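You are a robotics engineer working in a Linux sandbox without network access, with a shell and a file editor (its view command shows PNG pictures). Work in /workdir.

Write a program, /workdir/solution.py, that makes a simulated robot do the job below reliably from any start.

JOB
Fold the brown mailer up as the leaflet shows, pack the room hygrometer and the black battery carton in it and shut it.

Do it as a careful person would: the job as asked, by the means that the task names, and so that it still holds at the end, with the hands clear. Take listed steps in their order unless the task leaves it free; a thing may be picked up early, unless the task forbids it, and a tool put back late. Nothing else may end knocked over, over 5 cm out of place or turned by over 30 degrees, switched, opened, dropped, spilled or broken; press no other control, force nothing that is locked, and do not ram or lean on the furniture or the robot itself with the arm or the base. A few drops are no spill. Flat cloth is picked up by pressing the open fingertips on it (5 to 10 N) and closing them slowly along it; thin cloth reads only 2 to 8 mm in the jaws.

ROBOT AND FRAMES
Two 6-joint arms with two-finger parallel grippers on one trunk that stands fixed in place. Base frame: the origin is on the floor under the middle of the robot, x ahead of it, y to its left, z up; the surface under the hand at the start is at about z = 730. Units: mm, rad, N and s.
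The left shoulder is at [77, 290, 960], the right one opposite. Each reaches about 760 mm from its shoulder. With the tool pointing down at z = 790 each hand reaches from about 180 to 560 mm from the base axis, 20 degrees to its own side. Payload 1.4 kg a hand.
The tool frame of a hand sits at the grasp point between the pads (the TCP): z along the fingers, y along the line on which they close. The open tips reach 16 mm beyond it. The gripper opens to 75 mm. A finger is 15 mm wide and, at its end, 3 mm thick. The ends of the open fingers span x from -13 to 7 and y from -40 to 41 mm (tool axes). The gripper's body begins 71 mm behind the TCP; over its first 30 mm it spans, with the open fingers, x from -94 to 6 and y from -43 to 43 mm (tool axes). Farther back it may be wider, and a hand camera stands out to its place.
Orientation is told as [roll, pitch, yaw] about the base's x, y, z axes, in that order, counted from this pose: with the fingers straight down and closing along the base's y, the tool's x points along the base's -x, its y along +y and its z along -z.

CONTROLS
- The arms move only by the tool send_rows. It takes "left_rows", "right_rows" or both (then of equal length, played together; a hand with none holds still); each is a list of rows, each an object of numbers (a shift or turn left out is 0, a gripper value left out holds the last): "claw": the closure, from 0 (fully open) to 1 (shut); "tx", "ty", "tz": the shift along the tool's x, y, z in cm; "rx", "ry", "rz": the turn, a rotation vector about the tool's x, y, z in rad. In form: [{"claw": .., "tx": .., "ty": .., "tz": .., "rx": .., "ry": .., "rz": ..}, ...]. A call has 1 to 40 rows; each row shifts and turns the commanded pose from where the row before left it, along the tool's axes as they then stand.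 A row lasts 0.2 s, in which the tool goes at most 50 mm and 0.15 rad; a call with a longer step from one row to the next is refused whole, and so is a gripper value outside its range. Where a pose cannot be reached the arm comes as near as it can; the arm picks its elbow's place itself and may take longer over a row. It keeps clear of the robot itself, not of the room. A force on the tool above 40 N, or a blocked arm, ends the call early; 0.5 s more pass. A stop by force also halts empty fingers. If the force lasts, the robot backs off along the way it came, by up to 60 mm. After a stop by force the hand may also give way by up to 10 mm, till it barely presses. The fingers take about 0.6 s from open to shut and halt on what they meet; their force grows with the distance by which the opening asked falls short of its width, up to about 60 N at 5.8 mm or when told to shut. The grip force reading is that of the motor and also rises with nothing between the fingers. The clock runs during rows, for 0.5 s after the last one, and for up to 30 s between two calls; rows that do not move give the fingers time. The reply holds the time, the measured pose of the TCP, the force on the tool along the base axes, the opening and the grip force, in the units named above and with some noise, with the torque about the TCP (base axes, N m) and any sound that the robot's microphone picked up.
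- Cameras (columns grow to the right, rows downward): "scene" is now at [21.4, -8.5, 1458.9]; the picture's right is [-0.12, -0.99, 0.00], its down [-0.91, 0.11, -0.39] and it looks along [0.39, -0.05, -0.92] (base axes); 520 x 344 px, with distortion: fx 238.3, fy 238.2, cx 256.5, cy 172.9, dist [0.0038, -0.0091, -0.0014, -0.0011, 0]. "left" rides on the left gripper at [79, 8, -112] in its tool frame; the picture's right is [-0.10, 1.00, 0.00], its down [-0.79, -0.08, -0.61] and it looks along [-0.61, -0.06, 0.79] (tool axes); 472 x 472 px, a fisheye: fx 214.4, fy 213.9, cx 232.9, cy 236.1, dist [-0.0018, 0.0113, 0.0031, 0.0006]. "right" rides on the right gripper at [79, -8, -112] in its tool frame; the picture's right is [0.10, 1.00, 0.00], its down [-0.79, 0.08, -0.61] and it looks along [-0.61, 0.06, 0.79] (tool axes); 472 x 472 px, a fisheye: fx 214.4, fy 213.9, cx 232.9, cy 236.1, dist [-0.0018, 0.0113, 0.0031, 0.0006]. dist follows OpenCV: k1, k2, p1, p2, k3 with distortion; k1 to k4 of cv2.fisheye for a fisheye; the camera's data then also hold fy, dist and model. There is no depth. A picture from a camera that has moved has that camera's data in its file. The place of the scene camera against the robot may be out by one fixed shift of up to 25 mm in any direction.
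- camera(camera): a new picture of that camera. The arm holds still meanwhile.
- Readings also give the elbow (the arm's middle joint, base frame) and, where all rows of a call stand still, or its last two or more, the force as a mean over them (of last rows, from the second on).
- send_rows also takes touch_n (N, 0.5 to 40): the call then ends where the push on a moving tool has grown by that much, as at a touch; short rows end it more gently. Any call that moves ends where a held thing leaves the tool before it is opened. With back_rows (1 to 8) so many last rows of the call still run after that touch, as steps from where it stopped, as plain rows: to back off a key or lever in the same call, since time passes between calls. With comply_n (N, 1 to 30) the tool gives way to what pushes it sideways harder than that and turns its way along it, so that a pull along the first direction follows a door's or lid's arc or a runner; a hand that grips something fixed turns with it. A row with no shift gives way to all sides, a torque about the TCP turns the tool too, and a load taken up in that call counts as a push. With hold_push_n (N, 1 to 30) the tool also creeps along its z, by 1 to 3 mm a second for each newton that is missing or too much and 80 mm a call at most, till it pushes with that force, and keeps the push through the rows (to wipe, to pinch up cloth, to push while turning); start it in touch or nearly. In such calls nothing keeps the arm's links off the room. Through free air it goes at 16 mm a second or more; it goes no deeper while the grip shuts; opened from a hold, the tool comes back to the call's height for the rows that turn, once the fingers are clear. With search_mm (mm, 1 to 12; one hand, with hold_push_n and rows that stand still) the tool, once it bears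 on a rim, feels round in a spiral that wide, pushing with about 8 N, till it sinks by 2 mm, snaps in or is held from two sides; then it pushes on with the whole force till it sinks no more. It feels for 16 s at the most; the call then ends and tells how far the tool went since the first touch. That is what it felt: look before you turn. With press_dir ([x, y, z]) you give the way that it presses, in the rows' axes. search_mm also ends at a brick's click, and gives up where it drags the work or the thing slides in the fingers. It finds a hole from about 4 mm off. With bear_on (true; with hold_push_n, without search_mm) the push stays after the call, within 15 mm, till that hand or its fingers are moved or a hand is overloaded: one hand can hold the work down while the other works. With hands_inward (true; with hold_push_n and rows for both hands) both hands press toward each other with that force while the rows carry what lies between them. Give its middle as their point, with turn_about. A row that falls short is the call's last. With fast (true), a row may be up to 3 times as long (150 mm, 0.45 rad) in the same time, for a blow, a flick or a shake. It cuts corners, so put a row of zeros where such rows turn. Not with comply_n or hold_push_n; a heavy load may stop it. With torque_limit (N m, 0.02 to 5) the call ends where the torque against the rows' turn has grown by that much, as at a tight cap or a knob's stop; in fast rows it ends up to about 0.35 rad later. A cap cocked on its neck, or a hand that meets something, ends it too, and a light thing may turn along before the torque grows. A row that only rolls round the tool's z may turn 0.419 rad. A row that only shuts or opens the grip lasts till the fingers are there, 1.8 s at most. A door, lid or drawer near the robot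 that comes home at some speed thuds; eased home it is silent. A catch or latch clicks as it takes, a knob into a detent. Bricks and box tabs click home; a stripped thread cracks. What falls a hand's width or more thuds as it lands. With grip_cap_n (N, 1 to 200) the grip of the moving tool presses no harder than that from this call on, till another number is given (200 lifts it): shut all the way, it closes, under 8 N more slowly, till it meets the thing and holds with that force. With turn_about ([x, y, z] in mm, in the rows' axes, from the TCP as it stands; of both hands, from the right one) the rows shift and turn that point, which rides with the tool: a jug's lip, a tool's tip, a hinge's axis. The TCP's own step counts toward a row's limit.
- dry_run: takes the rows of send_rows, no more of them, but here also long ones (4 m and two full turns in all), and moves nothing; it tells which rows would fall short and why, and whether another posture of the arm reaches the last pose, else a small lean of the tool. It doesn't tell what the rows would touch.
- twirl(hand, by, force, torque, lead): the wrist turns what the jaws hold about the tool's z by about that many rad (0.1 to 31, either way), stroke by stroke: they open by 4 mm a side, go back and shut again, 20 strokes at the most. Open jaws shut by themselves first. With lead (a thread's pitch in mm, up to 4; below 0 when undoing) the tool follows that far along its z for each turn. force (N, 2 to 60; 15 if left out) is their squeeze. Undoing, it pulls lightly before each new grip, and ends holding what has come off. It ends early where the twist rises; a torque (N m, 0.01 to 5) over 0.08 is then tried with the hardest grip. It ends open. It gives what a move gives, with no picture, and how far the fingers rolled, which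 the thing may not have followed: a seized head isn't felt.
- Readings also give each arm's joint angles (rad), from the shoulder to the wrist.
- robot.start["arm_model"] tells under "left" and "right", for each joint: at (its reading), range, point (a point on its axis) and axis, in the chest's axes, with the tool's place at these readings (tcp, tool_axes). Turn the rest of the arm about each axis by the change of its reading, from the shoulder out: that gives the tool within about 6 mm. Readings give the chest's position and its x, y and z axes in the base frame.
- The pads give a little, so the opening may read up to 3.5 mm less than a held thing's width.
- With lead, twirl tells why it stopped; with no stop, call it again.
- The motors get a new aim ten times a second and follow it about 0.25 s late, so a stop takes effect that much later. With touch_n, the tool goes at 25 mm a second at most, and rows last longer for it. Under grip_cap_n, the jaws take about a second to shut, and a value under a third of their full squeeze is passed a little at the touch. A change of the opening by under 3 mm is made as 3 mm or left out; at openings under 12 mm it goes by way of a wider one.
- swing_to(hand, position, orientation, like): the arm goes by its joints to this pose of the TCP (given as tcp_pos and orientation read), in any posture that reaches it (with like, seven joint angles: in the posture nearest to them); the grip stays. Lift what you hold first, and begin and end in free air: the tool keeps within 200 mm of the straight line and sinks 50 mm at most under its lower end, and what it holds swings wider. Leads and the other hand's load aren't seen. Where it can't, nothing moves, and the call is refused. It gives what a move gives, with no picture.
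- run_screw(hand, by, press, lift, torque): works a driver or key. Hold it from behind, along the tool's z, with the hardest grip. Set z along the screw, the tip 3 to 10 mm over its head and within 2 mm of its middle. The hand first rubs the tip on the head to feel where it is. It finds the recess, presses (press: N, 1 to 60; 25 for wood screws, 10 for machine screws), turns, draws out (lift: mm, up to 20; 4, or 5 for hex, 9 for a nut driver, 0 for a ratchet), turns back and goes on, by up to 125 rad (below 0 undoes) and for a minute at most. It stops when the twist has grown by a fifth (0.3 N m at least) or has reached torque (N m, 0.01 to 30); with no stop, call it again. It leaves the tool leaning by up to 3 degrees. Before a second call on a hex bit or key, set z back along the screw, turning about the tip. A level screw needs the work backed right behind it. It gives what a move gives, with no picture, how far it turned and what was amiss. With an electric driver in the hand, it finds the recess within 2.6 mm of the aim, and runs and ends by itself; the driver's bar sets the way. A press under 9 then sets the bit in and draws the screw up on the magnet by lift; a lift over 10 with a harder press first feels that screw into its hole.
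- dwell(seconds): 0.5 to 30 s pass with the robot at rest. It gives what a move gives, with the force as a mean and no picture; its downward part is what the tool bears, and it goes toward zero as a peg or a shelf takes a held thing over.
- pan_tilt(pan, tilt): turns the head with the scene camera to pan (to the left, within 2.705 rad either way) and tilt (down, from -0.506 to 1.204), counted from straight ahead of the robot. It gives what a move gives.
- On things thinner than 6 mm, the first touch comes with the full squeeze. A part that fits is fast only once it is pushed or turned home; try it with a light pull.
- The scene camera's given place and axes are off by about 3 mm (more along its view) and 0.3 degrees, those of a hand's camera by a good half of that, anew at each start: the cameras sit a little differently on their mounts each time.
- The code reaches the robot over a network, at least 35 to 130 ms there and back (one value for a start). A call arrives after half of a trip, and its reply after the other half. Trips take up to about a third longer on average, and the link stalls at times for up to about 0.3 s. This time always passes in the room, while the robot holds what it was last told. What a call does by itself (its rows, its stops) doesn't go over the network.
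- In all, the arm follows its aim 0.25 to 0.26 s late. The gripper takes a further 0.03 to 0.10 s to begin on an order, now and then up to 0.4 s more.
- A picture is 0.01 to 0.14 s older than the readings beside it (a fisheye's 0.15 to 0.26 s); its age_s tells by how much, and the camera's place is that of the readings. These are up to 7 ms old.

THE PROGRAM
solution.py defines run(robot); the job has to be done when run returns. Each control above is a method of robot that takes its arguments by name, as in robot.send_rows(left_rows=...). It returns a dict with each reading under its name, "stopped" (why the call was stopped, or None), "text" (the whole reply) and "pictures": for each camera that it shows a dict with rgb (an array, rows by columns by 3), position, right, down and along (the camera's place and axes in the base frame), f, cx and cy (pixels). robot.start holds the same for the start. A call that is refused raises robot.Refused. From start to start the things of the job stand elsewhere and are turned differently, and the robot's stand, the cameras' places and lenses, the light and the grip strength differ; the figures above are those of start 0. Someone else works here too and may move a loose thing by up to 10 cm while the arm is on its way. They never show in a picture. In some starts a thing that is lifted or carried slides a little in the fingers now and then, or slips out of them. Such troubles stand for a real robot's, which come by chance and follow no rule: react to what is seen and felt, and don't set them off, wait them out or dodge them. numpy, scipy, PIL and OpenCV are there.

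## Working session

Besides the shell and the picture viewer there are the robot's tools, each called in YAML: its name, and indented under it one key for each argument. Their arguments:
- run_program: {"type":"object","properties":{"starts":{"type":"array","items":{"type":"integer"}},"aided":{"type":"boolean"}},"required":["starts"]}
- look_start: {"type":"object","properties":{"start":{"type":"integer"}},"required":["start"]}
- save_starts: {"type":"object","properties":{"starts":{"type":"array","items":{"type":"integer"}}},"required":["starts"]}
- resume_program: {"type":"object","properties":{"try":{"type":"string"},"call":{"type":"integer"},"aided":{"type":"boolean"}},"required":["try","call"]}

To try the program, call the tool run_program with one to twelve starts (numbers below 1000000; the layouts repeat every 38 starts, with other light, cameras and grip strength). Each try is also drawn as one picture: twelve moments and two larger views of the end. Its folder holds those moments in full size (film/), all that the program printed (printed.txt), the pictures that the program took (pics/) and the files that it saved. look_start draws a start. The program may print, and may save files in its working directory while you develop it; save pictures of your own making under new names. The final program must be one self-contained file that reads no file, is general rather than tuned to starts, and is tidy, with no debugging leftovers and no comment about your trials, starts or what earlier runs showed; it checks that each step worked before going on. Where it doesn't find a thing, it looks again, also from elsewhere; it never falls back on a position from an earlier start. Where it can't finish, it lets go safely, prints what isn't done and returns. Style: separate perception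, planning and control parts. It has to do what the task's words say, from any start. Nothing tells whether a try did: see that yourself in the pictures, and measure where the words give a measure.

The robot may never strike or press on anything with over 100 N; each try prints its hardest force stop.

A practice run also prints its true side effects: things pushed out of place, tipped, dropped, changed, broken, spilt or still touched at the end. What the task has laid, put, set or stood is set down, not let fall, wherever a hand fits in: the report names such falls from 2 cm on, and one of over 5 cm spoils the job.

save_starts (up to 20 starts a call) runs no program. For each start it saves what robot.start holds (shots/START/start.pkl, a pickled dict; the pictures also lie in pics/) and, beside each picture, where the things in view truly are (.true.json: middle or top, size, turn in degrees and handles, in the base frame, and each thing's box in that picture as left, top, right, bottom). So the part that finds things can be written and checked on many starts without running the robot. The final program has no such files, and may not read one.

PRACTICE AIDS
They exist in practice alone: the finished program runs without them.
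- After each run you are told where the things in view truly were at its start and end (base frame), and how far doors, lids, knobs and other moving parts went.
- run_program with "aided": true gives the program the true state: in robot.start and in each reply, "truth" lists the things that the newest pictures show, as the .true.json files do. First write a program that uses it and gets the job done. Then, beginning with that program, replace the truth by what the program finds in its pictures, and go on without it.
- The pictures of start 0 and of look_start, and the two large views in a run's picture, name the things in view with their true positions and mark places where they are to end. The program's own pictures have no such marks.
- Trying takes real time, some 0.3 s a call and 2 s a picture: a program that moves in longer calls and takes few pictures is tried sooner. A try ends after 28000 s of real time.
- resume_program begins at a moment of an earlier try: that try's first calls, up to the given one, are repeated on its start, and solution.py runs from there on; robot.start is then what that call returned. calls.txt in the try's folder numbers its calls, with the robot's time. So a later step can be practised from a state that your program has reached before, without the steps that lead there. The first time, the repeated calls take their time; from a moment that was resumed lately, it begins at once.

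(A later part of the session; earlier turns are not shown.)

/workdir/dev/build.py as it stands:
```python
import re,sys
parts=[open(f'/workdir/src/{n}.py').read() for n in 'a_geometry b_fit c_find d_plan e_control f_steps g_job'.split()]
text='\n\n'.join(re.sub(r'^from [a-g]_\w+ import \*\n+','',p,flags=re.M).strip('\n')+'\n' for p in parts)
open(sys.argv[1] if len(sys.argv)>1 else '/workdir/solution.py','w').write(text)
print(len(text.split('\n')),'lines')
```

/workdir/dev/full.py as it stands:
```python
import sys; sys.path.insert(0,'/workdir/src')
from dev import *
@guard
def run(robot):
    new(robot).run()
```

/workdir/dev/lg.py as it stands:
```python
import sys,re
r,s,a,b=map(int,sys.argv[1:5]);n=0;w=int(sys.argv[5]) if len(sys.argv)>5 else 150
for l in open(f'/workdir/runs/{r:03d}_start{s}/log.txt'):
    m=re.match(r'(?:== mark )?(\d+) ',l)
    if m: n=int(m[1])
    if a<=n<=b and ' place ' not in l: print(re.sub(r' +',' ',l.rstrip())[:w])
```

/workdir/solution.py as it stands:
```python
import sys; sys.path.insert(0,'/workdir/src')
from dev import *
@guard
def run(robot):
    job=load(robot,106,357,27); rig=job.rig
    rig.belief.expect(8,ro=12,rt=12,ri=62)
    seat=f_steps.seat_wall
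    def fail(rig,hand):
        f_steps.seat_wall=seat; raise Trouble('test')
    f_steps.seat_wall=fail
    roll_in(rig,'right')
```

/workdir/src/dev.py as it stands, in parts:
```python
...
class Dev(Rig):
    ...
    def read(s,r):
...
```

resume_program:
  try: "106_start27"
  call: 357
  aided: true

```text
start 27: the program ran to its end; ended at 922 s after 95 calls; force stops 0; side effects: pk box left side is still touched; pk box left inner is still touched; picture: runs/112_start27/film.png
truly, at the start (base frame, mm): brown mailer middle [376.0, 4.0, 731.0], turned -113.0 degrees; room hygrometer middle [303.0, 449.0, 740.0], turned -52.0 degrees; brown mailer inside top [380.0, 3.0, 733.0], turned -113.0 degrees; black battery carton middle [409.0, -296.0, 738.0], turned 21.0 degrees; brown mailer right outer wall middle [321.0, -124.0, 731.0], turned to 0.0 degrees (shut 90.0, open 0.0); brown mailer right wall top middle [307.0, -156.0, 731.0], turned to 0.0 degrees (shut 90.0, open 0.0); brown mailer right front ear middle [234.0, -81.0, 731.0], turned to -0.0 degrees (shut 90.0, open 0.0); brown mailer right inner wall middle [293.0, -188.0, 731.0], turned to 0.0 degrees (shut 90.0, open 0.0); brown mailer right back ear middle [412.0, -158.0, 731.0], turned to 0.0 degrees (shut 90.0, open 0.0); brown mailer front wall middle [286.0, 43.0, 731.0], turned to 0.0 degrees (shut 90.0, open 0.0); brown mailer back wall middle [466.0, -34.0, 731.0], turned to -0.0 degrees (shut 90.0, open 0.0); brown mailer left front ear middle [340.0, 166.0, 731.0], turned to -0.0 degrees (shut 90.0, open 0.0); brown mailer right lid wing middle [509.0, -184.0, 731.0], turned to 0.0 degrees (shut 90.0, open 0.0); brown mailer left outer wall middle [431.0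, 133.0, 731.0], turned to 0.0 degrees (shut 90.0, open 0.0); brown mailer lid middle [555.0, -72.0, 731.0], turned to 0.0 degrees (shut 90.0, open 0.0); brown mailer left wall top middle [445.0, 165.0, 731.0], turned to 0.0 degrees (shut 90.0, open 0.0)
truly, at the end (base frame, mm): brown mailer middle [376.0, 17.0, 731.0], turned -90.0 degrees; room hygrometer middle [303.0, 449.0, 740.0], turned -52.0 degrees; brown mailer inside top [380.0, 17.0, 733.0], turned -90.0 degrees; black battery carton middle [410.0, -298.0, 738.0], turned 20.0 degrees; brown mailer left outer wall middle [376.0, 125.0, 763.0], turned to 90.3 degrees (shut 90.0, open 0.0); brown mailer left inner wall middle [376.0, 118.0, 765.0], turned to 100.0 degrees (shut 90.0, open 0.0); brown mailer left front ear middle [338.0, 122.0, 762.0], turned to 89.9 degrees (shut 90.0, open 0.0); brown mailer left wall top middle [376.0, 121.0, 795.0], turned to 80.4 degrees (shut 90.0, open 0.0); brown mailer front wall middle [309.0, 17.0, 763.0], turned to 88.8 degrees (shut 90.0, open 0.0); brown mailer left lid wing middle [444.0, 137.0, 861.0], turned to 0.7 degrees (shut 90.0, open 0.0); brown mailer back wall middle [442.0, 17.0, 763.0], turned to 89.5 degrees (shut 90.0, open 0.0); brown mailer lid middle [444.0, 17.0, 859.0], turned to -0.5 degrees (shut 90.0, open 0.0); brown mailer right front ear middle [338.0, -90.0, 762.0], turned to 86.4 degrees (shut 90.0, open 0.0); brown mailer right back ear middle [413.0, -89.0, 762.0], turned to 89.0 degrees (shut 90.0, open 0.0); brown mailer right inner wall middle [376.0, -103.0, 799.0], turned to 73.8 degrees (shut 90.0, open 0.0); brown mailer tuck flap middle [446.0, 17.0, 952.0], turned to 0.0 degrees (shut 90.0, open 0.0)
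truly, parts that move: brown mailer right outer wall turns from 90 (shut) to 0 (open) degrees: 0 at the start, 0 to 90.5 on the way, 51.8 at the end; brown mailer right wall top turns from 90 (shut) to 0 (open) degrees: 0 at the start, 0 to 61 on the way, 32.4 at the end; brown mailer right front ear turns from 90 (shut) to 0 (open) degrees: -0 at the start, -0 to 90.1 on the way, 86.4 at the end; brown mailer right inner wall turns from 90 (shut) to 0 (open) degrees: 0 at the start, 0 to 122.2 on the way, 73.8 at the end; brown mailer right back ear turns from 90 (shut) to 0 (open) degrees: 0 at the start, 0 to 90.2 on the way, 89 at the end; brown mailer front wall turns from 90 (shut) to 0 (open) degrees: 0 at the start, 0 to 88.8 on the way, 88.8 at the end; brown mailer back wall turns from 90 (shut) to 0 (open) degrees: -0 at the start, -0 to 89.5 on the way, 89.5 at the end; brown mailer left front ear turns from 90 (shut) to 0 (open) degrees: -0 at the start, -0 to 89.9 on the way, 89.9 at the end
```

```bash
cd /workdir; python3 dev/lg.py 112 27 367 440 170
```

```text
367 watch_wall:347 r 261,-8,53 e1,0,-2 F-2,1,-2 g75 box0,8,1,y1
368 LOOK r q0.66 c2 n34 tip 260,-9,53 box-1,8,1,y1 ro~44(45)/0.6 rt~16(13)/0.5 ri~67(70)/0.6
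369 come_behind:352 r 151,-12,28 e0,-4,1 F1,1,2 g75 box-1,8,1,y1 ro=49 rt=18
370 roll_bent_w:375 r 109,-16,50 e-1,-8,-1 F4,-1,0 g75 box-1,8,1,y1 rfe=90 ro=90
371 roll_bent_w:378 r 105,-9,44 e-4,-1,3 F5,-3,4 g48 box-3,8,1,y1 ri=79 rt=22
372 roll_bent_w:378 r 105,-8,36 e-4,0,3 F5,-2,3 g35 box-3,8,1,y1 ri=99 rt=33
373 roll_bent_w:378 r 104,-7,30 e-5,1,5 F4,-2,3 g19/3 box-3,8,1,y1 ri=121 rt=41
374 let_go:25 r 122,-30,79 e1,0,0 F-2,3,0 g75 box-3,8,1,y1 rfe=86 ri=72 ro=51 rt=19
375 rise:41 r 111,-30,111 e0,0,1 F-1,0,-2 g75 box-3,8,1,y1
376 <lambda>:44 r 500,-91,239 e0,0,-1 F-2,-2,-2 g75 box-3,8,1,y1
377 <lambda>:44 r 494,-89,228 e-5,2,-12 F-1,0,0 g75 box-3,8,1,y1
378 look_along:304 r 162,-21,118 e2,-1,-2 F1,-2,0 g75 box-3,8,1,y1
379 LOOK r q0.69 c6 n53 s34,20,12 tip 160,-25,118 box-4,7,1,y0 ro~46(51)/0.0 rt~45(19)/0.0 ri~34(72)/0.5
== mark 379 roll_wall 367,17,-90 t754
380 watch_wall:347 r 261,-10,53 e0,-3,-2 F0,0,1 g75 box-4,7,1,y0
381 LOOK r q0.67 c4 n26 s11,-24,-14,6,6 tip 260,-10,52 box-4,7,1,y0 rt~45(19)/0.0 ri~49(72)/0.7
382 come_behind:352 r 148,-11,33 e-1,-3,2 F1,1,3 g75 box-4,7,1,y0
383 roll_bent_w:375 r 106,-13,54 e-4,-5,3 F3,0,1 g75 box-4,7,1,y0 rfe=90 ro=90
384 roll_bent_w:378 r 102,-6,46 e-7,2,5 F5,-2,3 g50 box-5,8,1,y0 ri=75
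385 roll_bent_w:378 r 102,-5,37 e-7,3,4 F5,-1,3 g35 box-5,8,1,y0 ri=98 rt=32
386 roll_bent_w:378 r 101,-5,29 e-8,3,5 F5,-3,5 g19/2 box-5,8,1,y0 ri=122 rt=41
== mark 386 seat_wall 367,17,-90 t770
387 seat_wall:402 r 89,-3,22 e-11,5,4 F2,-2,1 g28 box-5,8,1,y0 ri=117
388 seat_wall:405 r 99,-2,22 e-6,6,4 F-4,4,-1 g8/32 box-5,8,1,y0 ri=122 rt=57
389 seat_wall:410 r 99,-2,21 e0,0,-1 F3,-3,0 g8/33 box-5,8,1,y0
390 seat_wall:413 r 99,-2,22 e0,0,0 F2,-2,1 g10/8 box-5,8,1,y0
391 seat_wall:416 r 99,-4,20 e0,-2,-2 F0,1,9 g9/7 box-5,8,1,y0 ri=120 rt=59
392 seat_wall:416 r 100,-7,11 e1,-4,-11 F-1,2,9 g9/7 box-5,8,1,y0
393 seat_wall:416 r 101,-9,3 e2,-7,-19 F-2,4,9 g9/7 box-5,8,1,y0 rt=61
394 seat_wall:405 r 102,-2,20 e-3,6,2 F-3,3,0 g8/46 box-2,8,1,y0 ri=122 rt=57
395 seat_wall:410 r 102,-2,20 e0,0,-1 F2,-3,0 g9/10 box-2,8,1,y0 ri=120 rt=59
396 seat_wall:416 r 102,-3,18 e0,-2,-2 F-1,1,9 g9/9 box-2,8,1,y0
397 seat_wall:416 r 102,-5,15 e1,-3,-6 F0,0,13 g9/11 box-2,8,1,y0 rt=61
398 seat_wall:416 r 104,-10,1 e2,-8,-19 F-2,2,10 g9/5 box-2,8,1,y0
399 seat_wall:405 r 102,-1,20 e-2,7,2 F-1,2,0 g8/40 box-1,8,1,y0 ri=122 rt=58
400 seat_wall:410 r 103,-1,19 e1,0,-1 F2,-2,1 g8/40 box-1,8,1,y0
401 seat_wall:413 r 103,-1,19 e1,0,0 F4,-2,1 g9/8 box-1,8,1,y0
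402 seat_wall:416 r 103,-2,17 e1,-1,-2 F-1,0,11 g9/8 box-1,8,1,y0 ri=119 rt=60
403 seat_wall:416 r 104,-4,12 e2,-3,-8 F-1,0,12 g9/9 box-1,8,1,y0
404 seat_wall:416 r 105,-6,4 e3,-5,-16 F-2,1,12 g9/9 box-1,8,1,y0
405 seat_wall:405 r 102,0,20 e-3,8,2 F-2,3,-1 g8/46 box0,7,1,y0 ri=122 rt=57
406 seat_wall:410 r 103,1,20 e1,1,-1 F1,-4,0 g9/9 box0,7,1,y0 ri=120 rt=59
407 seat_wall:416 r 104,-1,18 e2,0,-2 F-1,0,10 g9/9 box0,7,1,y0
408 seat_wall:416 r 104,-2,15 e2,-2,-6 F-1,0,14 g9/10 box0,7,1,y0 rt=61
409 seat_wall:416 r 105,-8,1 e3,-8,-19 F-2,2,11 g9/5 box0,7,1,y0
410 let_go:25 r 100,-19,77 e-1,3,1 F0,1,-1 g75 box0,8,1,y0 rfe=86 ri=74 ro=52 rt=32
411 rise:41 r 100,-18,112 e-2,3,2 F1,0,-1 g75 box0,8,1,y0
412 <lambda>:44 r 498,-94,238 e-1,-2,-2 F-2,-2,-2 g75 box0,8,1,y0
413 <lambda>:44 r 493,-90,228 e-6,2,-12 F-1,1,1 g75 box0,8,1,y0
414 look_along:304 r 161,-21,118 e1,-1,-2 F1,-3,0 g75 box0,8,1,y0
415 LOOK r q0.74 c5 n60 s46,31,23 tip 161,-25,118 box0,8,1,y0 ro~51(52)/0.7 rt~58(32)/0.0 ri~50(74)/0.6
== mark 415 roll_wall 367,17,-90 t831
416 watch_wall:347 r 261,-8,53 e1,-2,-2 F0,0,1 g75 box0,8,1,y0
417 LOOK r q0.65 c3 n28 s15,-19,-12,4,6 tip 259,-9,53 box-1,7,1,y0 rt~37(32)/0.0 ri~68(74)/0.6
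418 come_behind:352 r 148,-10,32 e-1,-2,0 F1,-1,3 g75 box-1,7,1,y0
419 roll_bent_w:375 r 108,-11,53 e-2,-3,1 F4,0,2 g75 box-1,7,1,y0 rfe=90 ro=90
420 roll_bent_w:378 r 104,-6,45 e-5,2,3 F6,-3,2 g48 box-3,7,1,y0
421 roll_bent_w:378 r 104,-5,36 e-5,3,3 F4,-2,3 g36 box-3,7,1,y0 ri=91 rt=40
422 roll_bent_w:378 r 103,-5,27 e-6,3,3 F5,-3,4 g19 box-3,7,1,y0 ri=115 rt=50
== mark 422 seat_wall 368,16,-90 t847
423 seat_wall:402 r 91,-4,21 e-9,4,3 F1,-1,2 g28 box-3,7,1,y0 ri=110 rt=48
424 seat_wall:405 r 101,-4,18 e-4,4,0 F-3,3,-1 g8/48 box-3,7,1,y0 ri=122 rt=57
425 seat_wall:410 r 101,-4,18 e0,0,-1 F3,-2,1 g9/9 box-3,7,1,y0 ri=120 rt=59
426 seat_wall:416 r 101,-6,16 e0,-1,-2 F1,-1,10 g9/10 box-3,7,1,y0
427 seat_wall:416 r 102,-7,12 e1,-3,-6 F0,1,14 g9/10 box-3,7,1,y0 rt=61
428 seat_wall:416 r 103,-11,1 e2,-7,-17 F-2,2,12 g9/5 box-3,7,1,y0
429 seat_wall:405 r 101,-1,18 e-3,7,0 F-3,5,-1 g8/45 box-2,7,1,y0 ri=122 rt=57
430 seat_wall:410 r 102,-1,18 e1,1,-1 F2,-4,1 g8/45 box-2,8,1,y0
431 seat_wall:413 r 102,-1,18 e1,1,0 F2,-2,1 g9/8 box-2,8,1,y0 ri=120 rt=59
432 seat_wall:416 r 102,-2,16 e1,-1,-2 F-1,-1,11 g9/9 box-2,8,1,y0
433 seat_wall:416 r 103,-4,11 e1,-3,-8 F-1,-1,13 g9/9 box-2,8,1,y0 rt=61
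434 seat_wall:416 r 103,-6,3 e2,-5,-16 F-2,1,13 g9/10 box-2,8,1,y0
435 seat_wall:405 r 101,-2,18 e-3,6,0 F-3,2,0 g8/39 box-1,7,1,y0 ri=122 rt=58
436 seat_wall:410 r 102,-1,18 e1,1,-1 F2,-5,3 g8/40 box-1,8,1,y0
437 seat_wall:413 r 102,-1,18 e1,1,-1 F1,-2,2 g8/31 box-1,8,1,y0
438 seat_wall:413 r 102,0,18 e1,1,-1 F1,-2,1 g8/29 box-1,8,1,y0
439 seat_wall:413 r 102,0,18 e1,1,-1 F2,-3,0 g9/12 box-1,8,1,y0
440 seat_wall:416 r 102,-2,16 e1,0,-2 F0,0,11 g9/13 box-1,8,1,y0 ri=120 rt=60
```

```bash
cd /workdir; python3 dev/build.py; python3 -c "import ast;ast.parse(open('solution.py').read())"
```

```text
2276 lines
```

run_program:
  starts: [43,65]

```text
start 43: the program ran to its end; ended at 703 s after 342 calls; force stops 0; side effects: none; picture: runs/113_start43/film.png
truly, at the start (base frame, mm): brown mailer middle [383.0, 107.0, 731.0], turned -93.0 degrees; room hygrometer middle [391.0, 439.0, 740.0], turned -163.0 degrees; brown mailer inside top [387.0, 107.0, 733.0], turned -93.0 degrees; black battery carton middle [382.0, -193.0, 738.0], turned -78.0 degrees; brown mailer right front ear middle [279.0, -23.0, 731.0], turned to -0.0 degrees (shut 90.0, open 0.0); brown mailer left inner wall middle [394.0, 316.0, 731.0], turned to 0.0 degrees (shut 90.0, open 0.0); brown mailer left wall top middle [392.0, 281.0, 731.0], turned to 0.0 degrees (shut 90.0, open 0.0); brown mailer left outer wall middle [390.0, 247.0, 731.0], turned to 0.0 degrees (shut 90.0, open 0.0); brown mailer right outer wall middle [375.0, -33.0, 731.0], turned to 0.0 degrees (shut 90.0, open 0.0); brown mailer right wall top middle [374.0, -68.0, 731.0], turned to 0.0 degrees (shut 90.0, open 0.0); brown mailer left front ear middle [294.0, 247.0, 731.0], turned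 to -0.0 degrees (shut 90.0, open 0.0); brown mailer front wall middle [285.0, 112.0, 731.0], turned to 0.0 degrees (shut 90.0, open 0.0); brown mailer right inner wall middle [372.0, -102.0, 731.0], turned to 0.0 degrees (shut 90.0, open 0.0); brown mailer left back ear middle [487.0, 236.0, 731.0], turned to 0.0 degrees (shut 90.0, open 0.0); brown mailer right back ear middle [472.0, -33.0, 731.0], turned to 0.0 degrees (shut 90.0, open 0.0); brown mailer left lid wing middle [585.0, 217.0, 731.0], turned to 0.0 degrees (shut 90.0, open 0.0)
truly, at the end (base frame, mm): brown mailer middle [378.0, 57.0, 731.0], turned -93.0 degrees; blue plug middle [474.0, -350.0, 736.0], turned 0.0 degrees; shield roof middle [495.0, 598.0, 738.0], turned -90.0 degrees; red plug middle [513.0, -378.0, 736.0], turned 0.0 degrees; brown mailer left wall top middle [384.0, 162.0, 795.0], turned to 82.8 degrees (shut 90.0, open 0.0); spacer middle [484.0, 700.0, 743.0], turned -90.0 degrees; brown mailer left front ear middle [347.0, 164.0, 762.0], turned to 89.6 degrees (shut 90.0, open 0.0); thumb nut middle [568.0, 570.0, 737.0], turned -90.0 degrees; yellow plug middle [552.0, -350.0, 736.0], turned 0.0 degrees; brown mailer left outer wall middle [384.0, 165.0, 763.0], turned to 89.6 degrees (shut 90.0, open 0.0); brown mailer left inner wall middle [383.0, 158.0, 764.0], turned to 96.4 degrees (shut 90.0, open 0.0); brown mailer left lid wing middle [383.0, 154.0, 769.0], turned to 89.7 degrees (shut 90.0, open 0.0); thumb nut middle [568.0, 630.0, 737.0], turned -90.0 degrees; spacer middle [528.0, 700.0, 743.0], turned -90.0 degrees; green plug middle [591.0, -380.0, 735.0], turned 0.0 degrees; right peg strip middle [550.0, 700.0, 736.0], turned -90.0 degrees
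truly, parts that move: brown mailer right front ear turns from 90 (shut) to 0 (open) degrees: -0 at the start, -27 to 172 on the way, 89.6 at the end; brown mailer left inner wall turns from 90 (shut) to 0 (open) degrees: 0 at the start, 0 to 99.4 on the way, 96.4 at the end; brown mailer left wall top turns from 90 (shut) to 0 (open) degrees: 0 at the start, 0 to 99.5 on the way, 82.8 at the end; brown mailer left outer wall turns from 90 (shut) to 0 (open) degrees: 0 at the start, -0.6 to 90.4 on the way, 89.6 at the end; brown mailer right outer wall turns from 90 (shut) to 0 (open) degrees: 0 at the start, 0 to 90.4 on the way, 89.6 at the end; brown mailer right wall top turns from 90 (shut) to 0 (open) degrees: 0 at the start, 0 to 98.6 on the way, 80.4 at the end; brown mailer left front ear turns from 90 (shut) to 0 (open) degrees: -0 at the start, -27 to 172 on the way, 89.6 at the end; brown mailer front wall turns from 90 (shut) to 0 (open) degrees: 0 at the start, 0 to 148 on the way, 89.2 at the end
The mailer is folded, packed and shut.

start 65: the program ran to its end; ended at 696 s after 338 calls; force stops 0; side effects: none; picture: runs/113_start65/film.png
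truly, at the start (base frame, mm): brown mailer middle [376.0, 4.0, 731.0], turned -113.0 degrees; room hygrometer middle [303.0, 449.0, 740.0], turned -52.0 degrees; brown mailer inside top [380.0, 3.0, 733.0], turned -113.0 degrees; black battery carton middle [409.0, -296.0, 738.0], turned 21.0 degrees; brown mailer left front ear middle [340.0, 166.0, 731.0], turned to -0.0 degrees (shut 90.0, open 0.0); brown mailer right outer wall middle [321.0, -124.0, 731.0], turned to 0.0 degrees (shut 90.0, open 0.0); brown mailer right wall top middle [307.0, -156.0, 731.0], turned to 0.0 degrees (shut 90.0, open 0.0); brown mailer right front ear middle [234.0, -81.0, 731.0], turned to -0.0 degrees (shut 90.0, open 0.0); brown mailer left outer wall middle [431.0, 133.0, 731.0], turned to 0.0 degrees (shut 90.0, open 0.0); brown mailer left wall top middle [445.0, 165.0, 731.0], turned to 0.0 degrees (shut 90.0, open 0.0); brown mailer left inner wall middle [458.0, 197.0, 731.0], turned to 0.0 degrees (shut 90.0, open 0.0); brown mailer right inner wall middle [293.0, -188.0, 731.0], turned to 0.0 degrees (shut 90.0, open 0.0); brown mailer right back ear middle [412.0, -158.0, 731.0], turned to 0.0 degrees (shut 90.0, open 0.0); brown mailer front wall middle [286.0, 43.0, 731.0], turned to 0.0 degrees (shut 90.0, open 0.0); brown mailer back wall middle [466.0, -34.0, 731.0], turned to -0.0 degrees (shut 90.0, open 0.0); brown mailer left back ear middle [518.0, 90.0, 731.0], turned to 0.0 degrees (shut 90.0, open 0.0)
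truly, at the end (base frame, mm): brown mailer middle [362.0, 18.0, 731.0], turned -93.0 degrees; black battery carton middle [351.0, -27.0, 741.0], turned 178.0 degrees; blue plug middle [424.0, -400.0, 736.0], turned 0.0 degrees; shield roof middle [445.0, 548.0, 738.0], turned -90.0 degrees; red plug middle [463.0, -428.0, 736.0], turned 0.0 degrees; spacer middle [434.0, 650.0, 743.0], turned -90.0 degrees; yellow plug middle [502.0, -400.0, 736.0], turned 0.0 degrees; thumb nut middle [518.0, 520.0, 737.0], turned -90.0 degrees; spacer middle [478.0, 650.0, 743.0], turned -90.0 degrees; thumb nut middle [518.0, 580.0, 737.0], turned -90.0 degrees; green plug middle [541.0, -430.0, 735.0], turned 0.0 degrees; right peg strip middle [500.0, 650.0, 736.0], turned -90.0 degrees; spacer middle [522.0, 650.0, 743.0], turned -90.0 degrees; solar cell middle [578.0, 550.0, 735.0], turned -90.0 degrees; brown mailer left wall top middle [368.0, 123.0, 795.0], turned to 81.4 degrees (shut 90.0, open 0.0); shield base middle [465.0, 760.0, 787.0], turned -90.0 degrees
truly, parts that move: brown mailer left front ear turns from 90 (shut) to 0 (open) degrees: -0 at the start, -23.7 to 164.4 on the way, 89.6 at the end; brown mailer right outer wall turns from 90 (shut) to 0 (open) degrees: 0 at the start, -0.8 to 90.4 on the way, 89.6 at the end; brown mailer right wall top turns from 90 (shut) to 0 (open) degrees: 0 at the start, -0.1 to 98.9 on the way, 80.4 at the end; brown mailer right front ear turns from 90 (shut) to 0 (open) degrees: -0 at the start, -8.1 to 172 on the way, 89.6 at the end; brown mailer left outer wall turns from 90 (shut) to 0 (open) degrees: 0 at the start, -0.3 to 90.4 on the way, 89.6 at the end; brown mailer left wall top turns from 90 (shut) to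 0 (open) degrees: 0 at the start, 0 to 99.1 on the way, 81.4 at the end; brown mailer left inner wall turns from 90 (shut) to 0 (open) degrees: 0 at the start, 0 to 111.3 on the way, 97.9 at the end; brown mailer right inner wall turns from 90 (shut) to 0 (open) degrees: 0 at the start, 0 to 110.7 on the way, 98.8 at the end
The mailer is folded, packed and shut.
```

View /workdir/runs/113_start43/film.png

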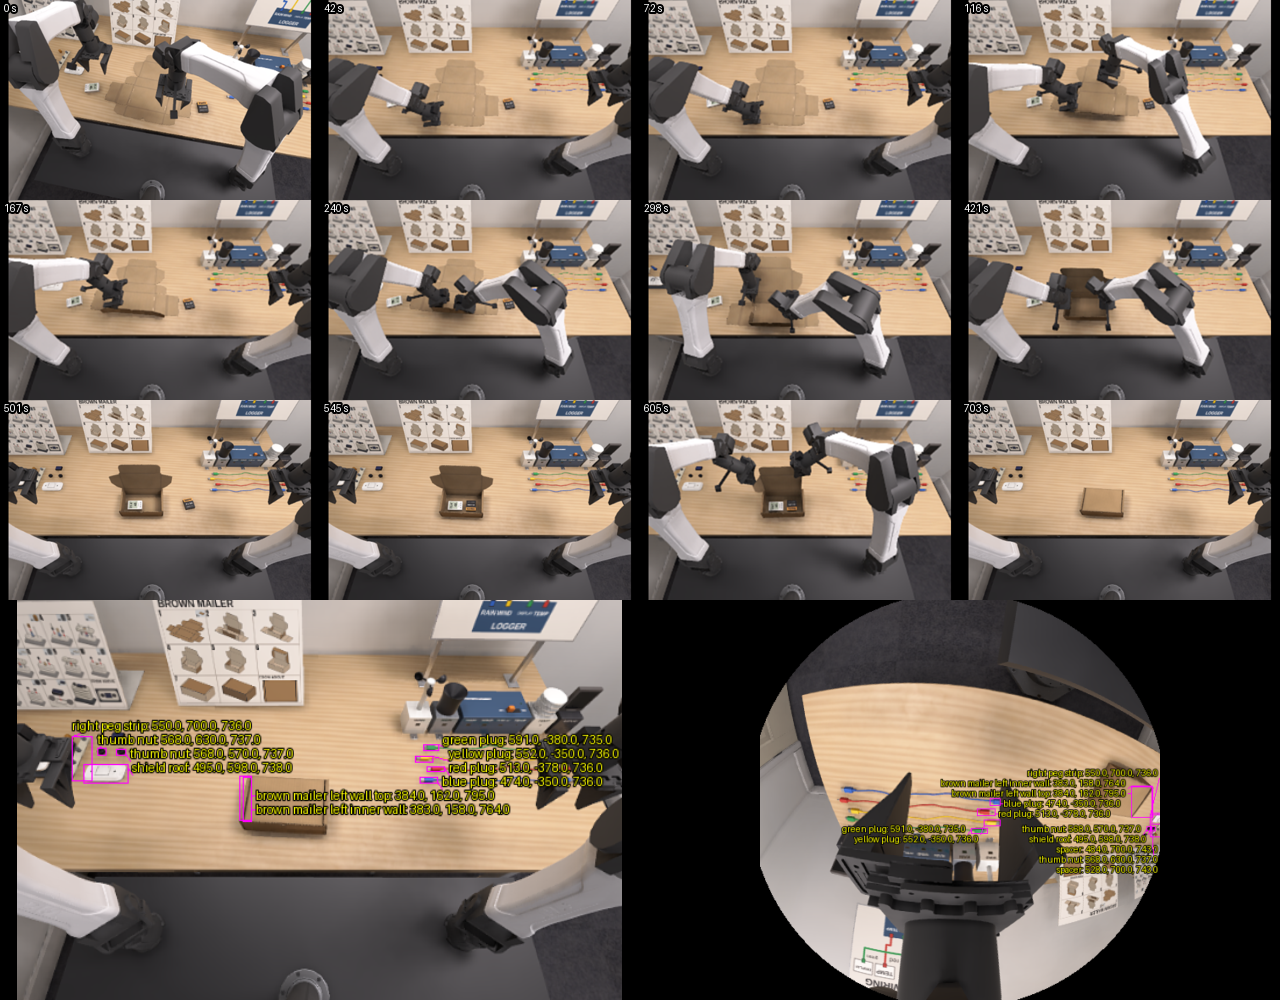

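```bash
cd /workdir; cp solution.py sol_113.py; ls runs/113_start43 runs/113_start43/film; cat runs/113_start43/printed.txt; ls runs/113_start43/pics | wc -l; ls runs/113_start43/pics | tail -4
```

```text
runs/113_start43:
calls.txt
film
film.png
pics
printed.txt
solution.py

runs/113_start43/film:
00_0s.png
01_42s.png
02_72s.png
03_116s.png
04_167s.png
05_240s.png
06_298s.png
07_421s.png
08_501s.png
09_545s.png
10_605s.png
11_703s.png
The mailer is folded, packed and shut.
142
366_right.json
366_right.png
385_right.json
385_right.png
```

```bash
cd /workdir; cat > dev/ends.py <<'EOF'
import sys,glob,cv2,numpy as np
rows=[]
for d in sorted(glob.glob(f'/workdir/runs/{int(sys.argv[1]):03d}_start*')):
    f=sorted(glob.glob(d+'/film/*.png'));im=cv2.imread(f[-1]);h,w=im.shape[:2]
    a=cv2.resize(im[int(h*.25):int(h*.72),int(w*.3):int(w*.7)],(312,240),interpolation=cv2.INTER_CUBIC);cv2.putText(a,d.split('start')[1],(4,18),0,.6,(0,255,255),2);rows.append(a)
while len(rows)%4 and len(rows)>4: rows.append(rows[0]*0)
cv2.imwrite('/tmp/ends.png',np.vstack([np.hstack(rows[i:i+4]) for i in range(0,len(rows),4)]))
EOF
python3 dev/ends.py 113
```

```text
(no output)
```

View /tmp/ends.png

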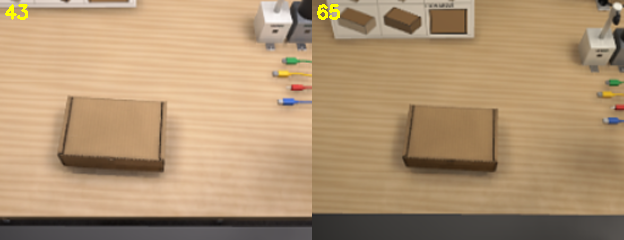

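```bash
cd /workdir; cp dev/full.py solution.py; df -h /workdir | tail -1; du -sh runs
```

```text
/dev/vda        252G  4.9G   77G   7% /
3.5G	runs
```

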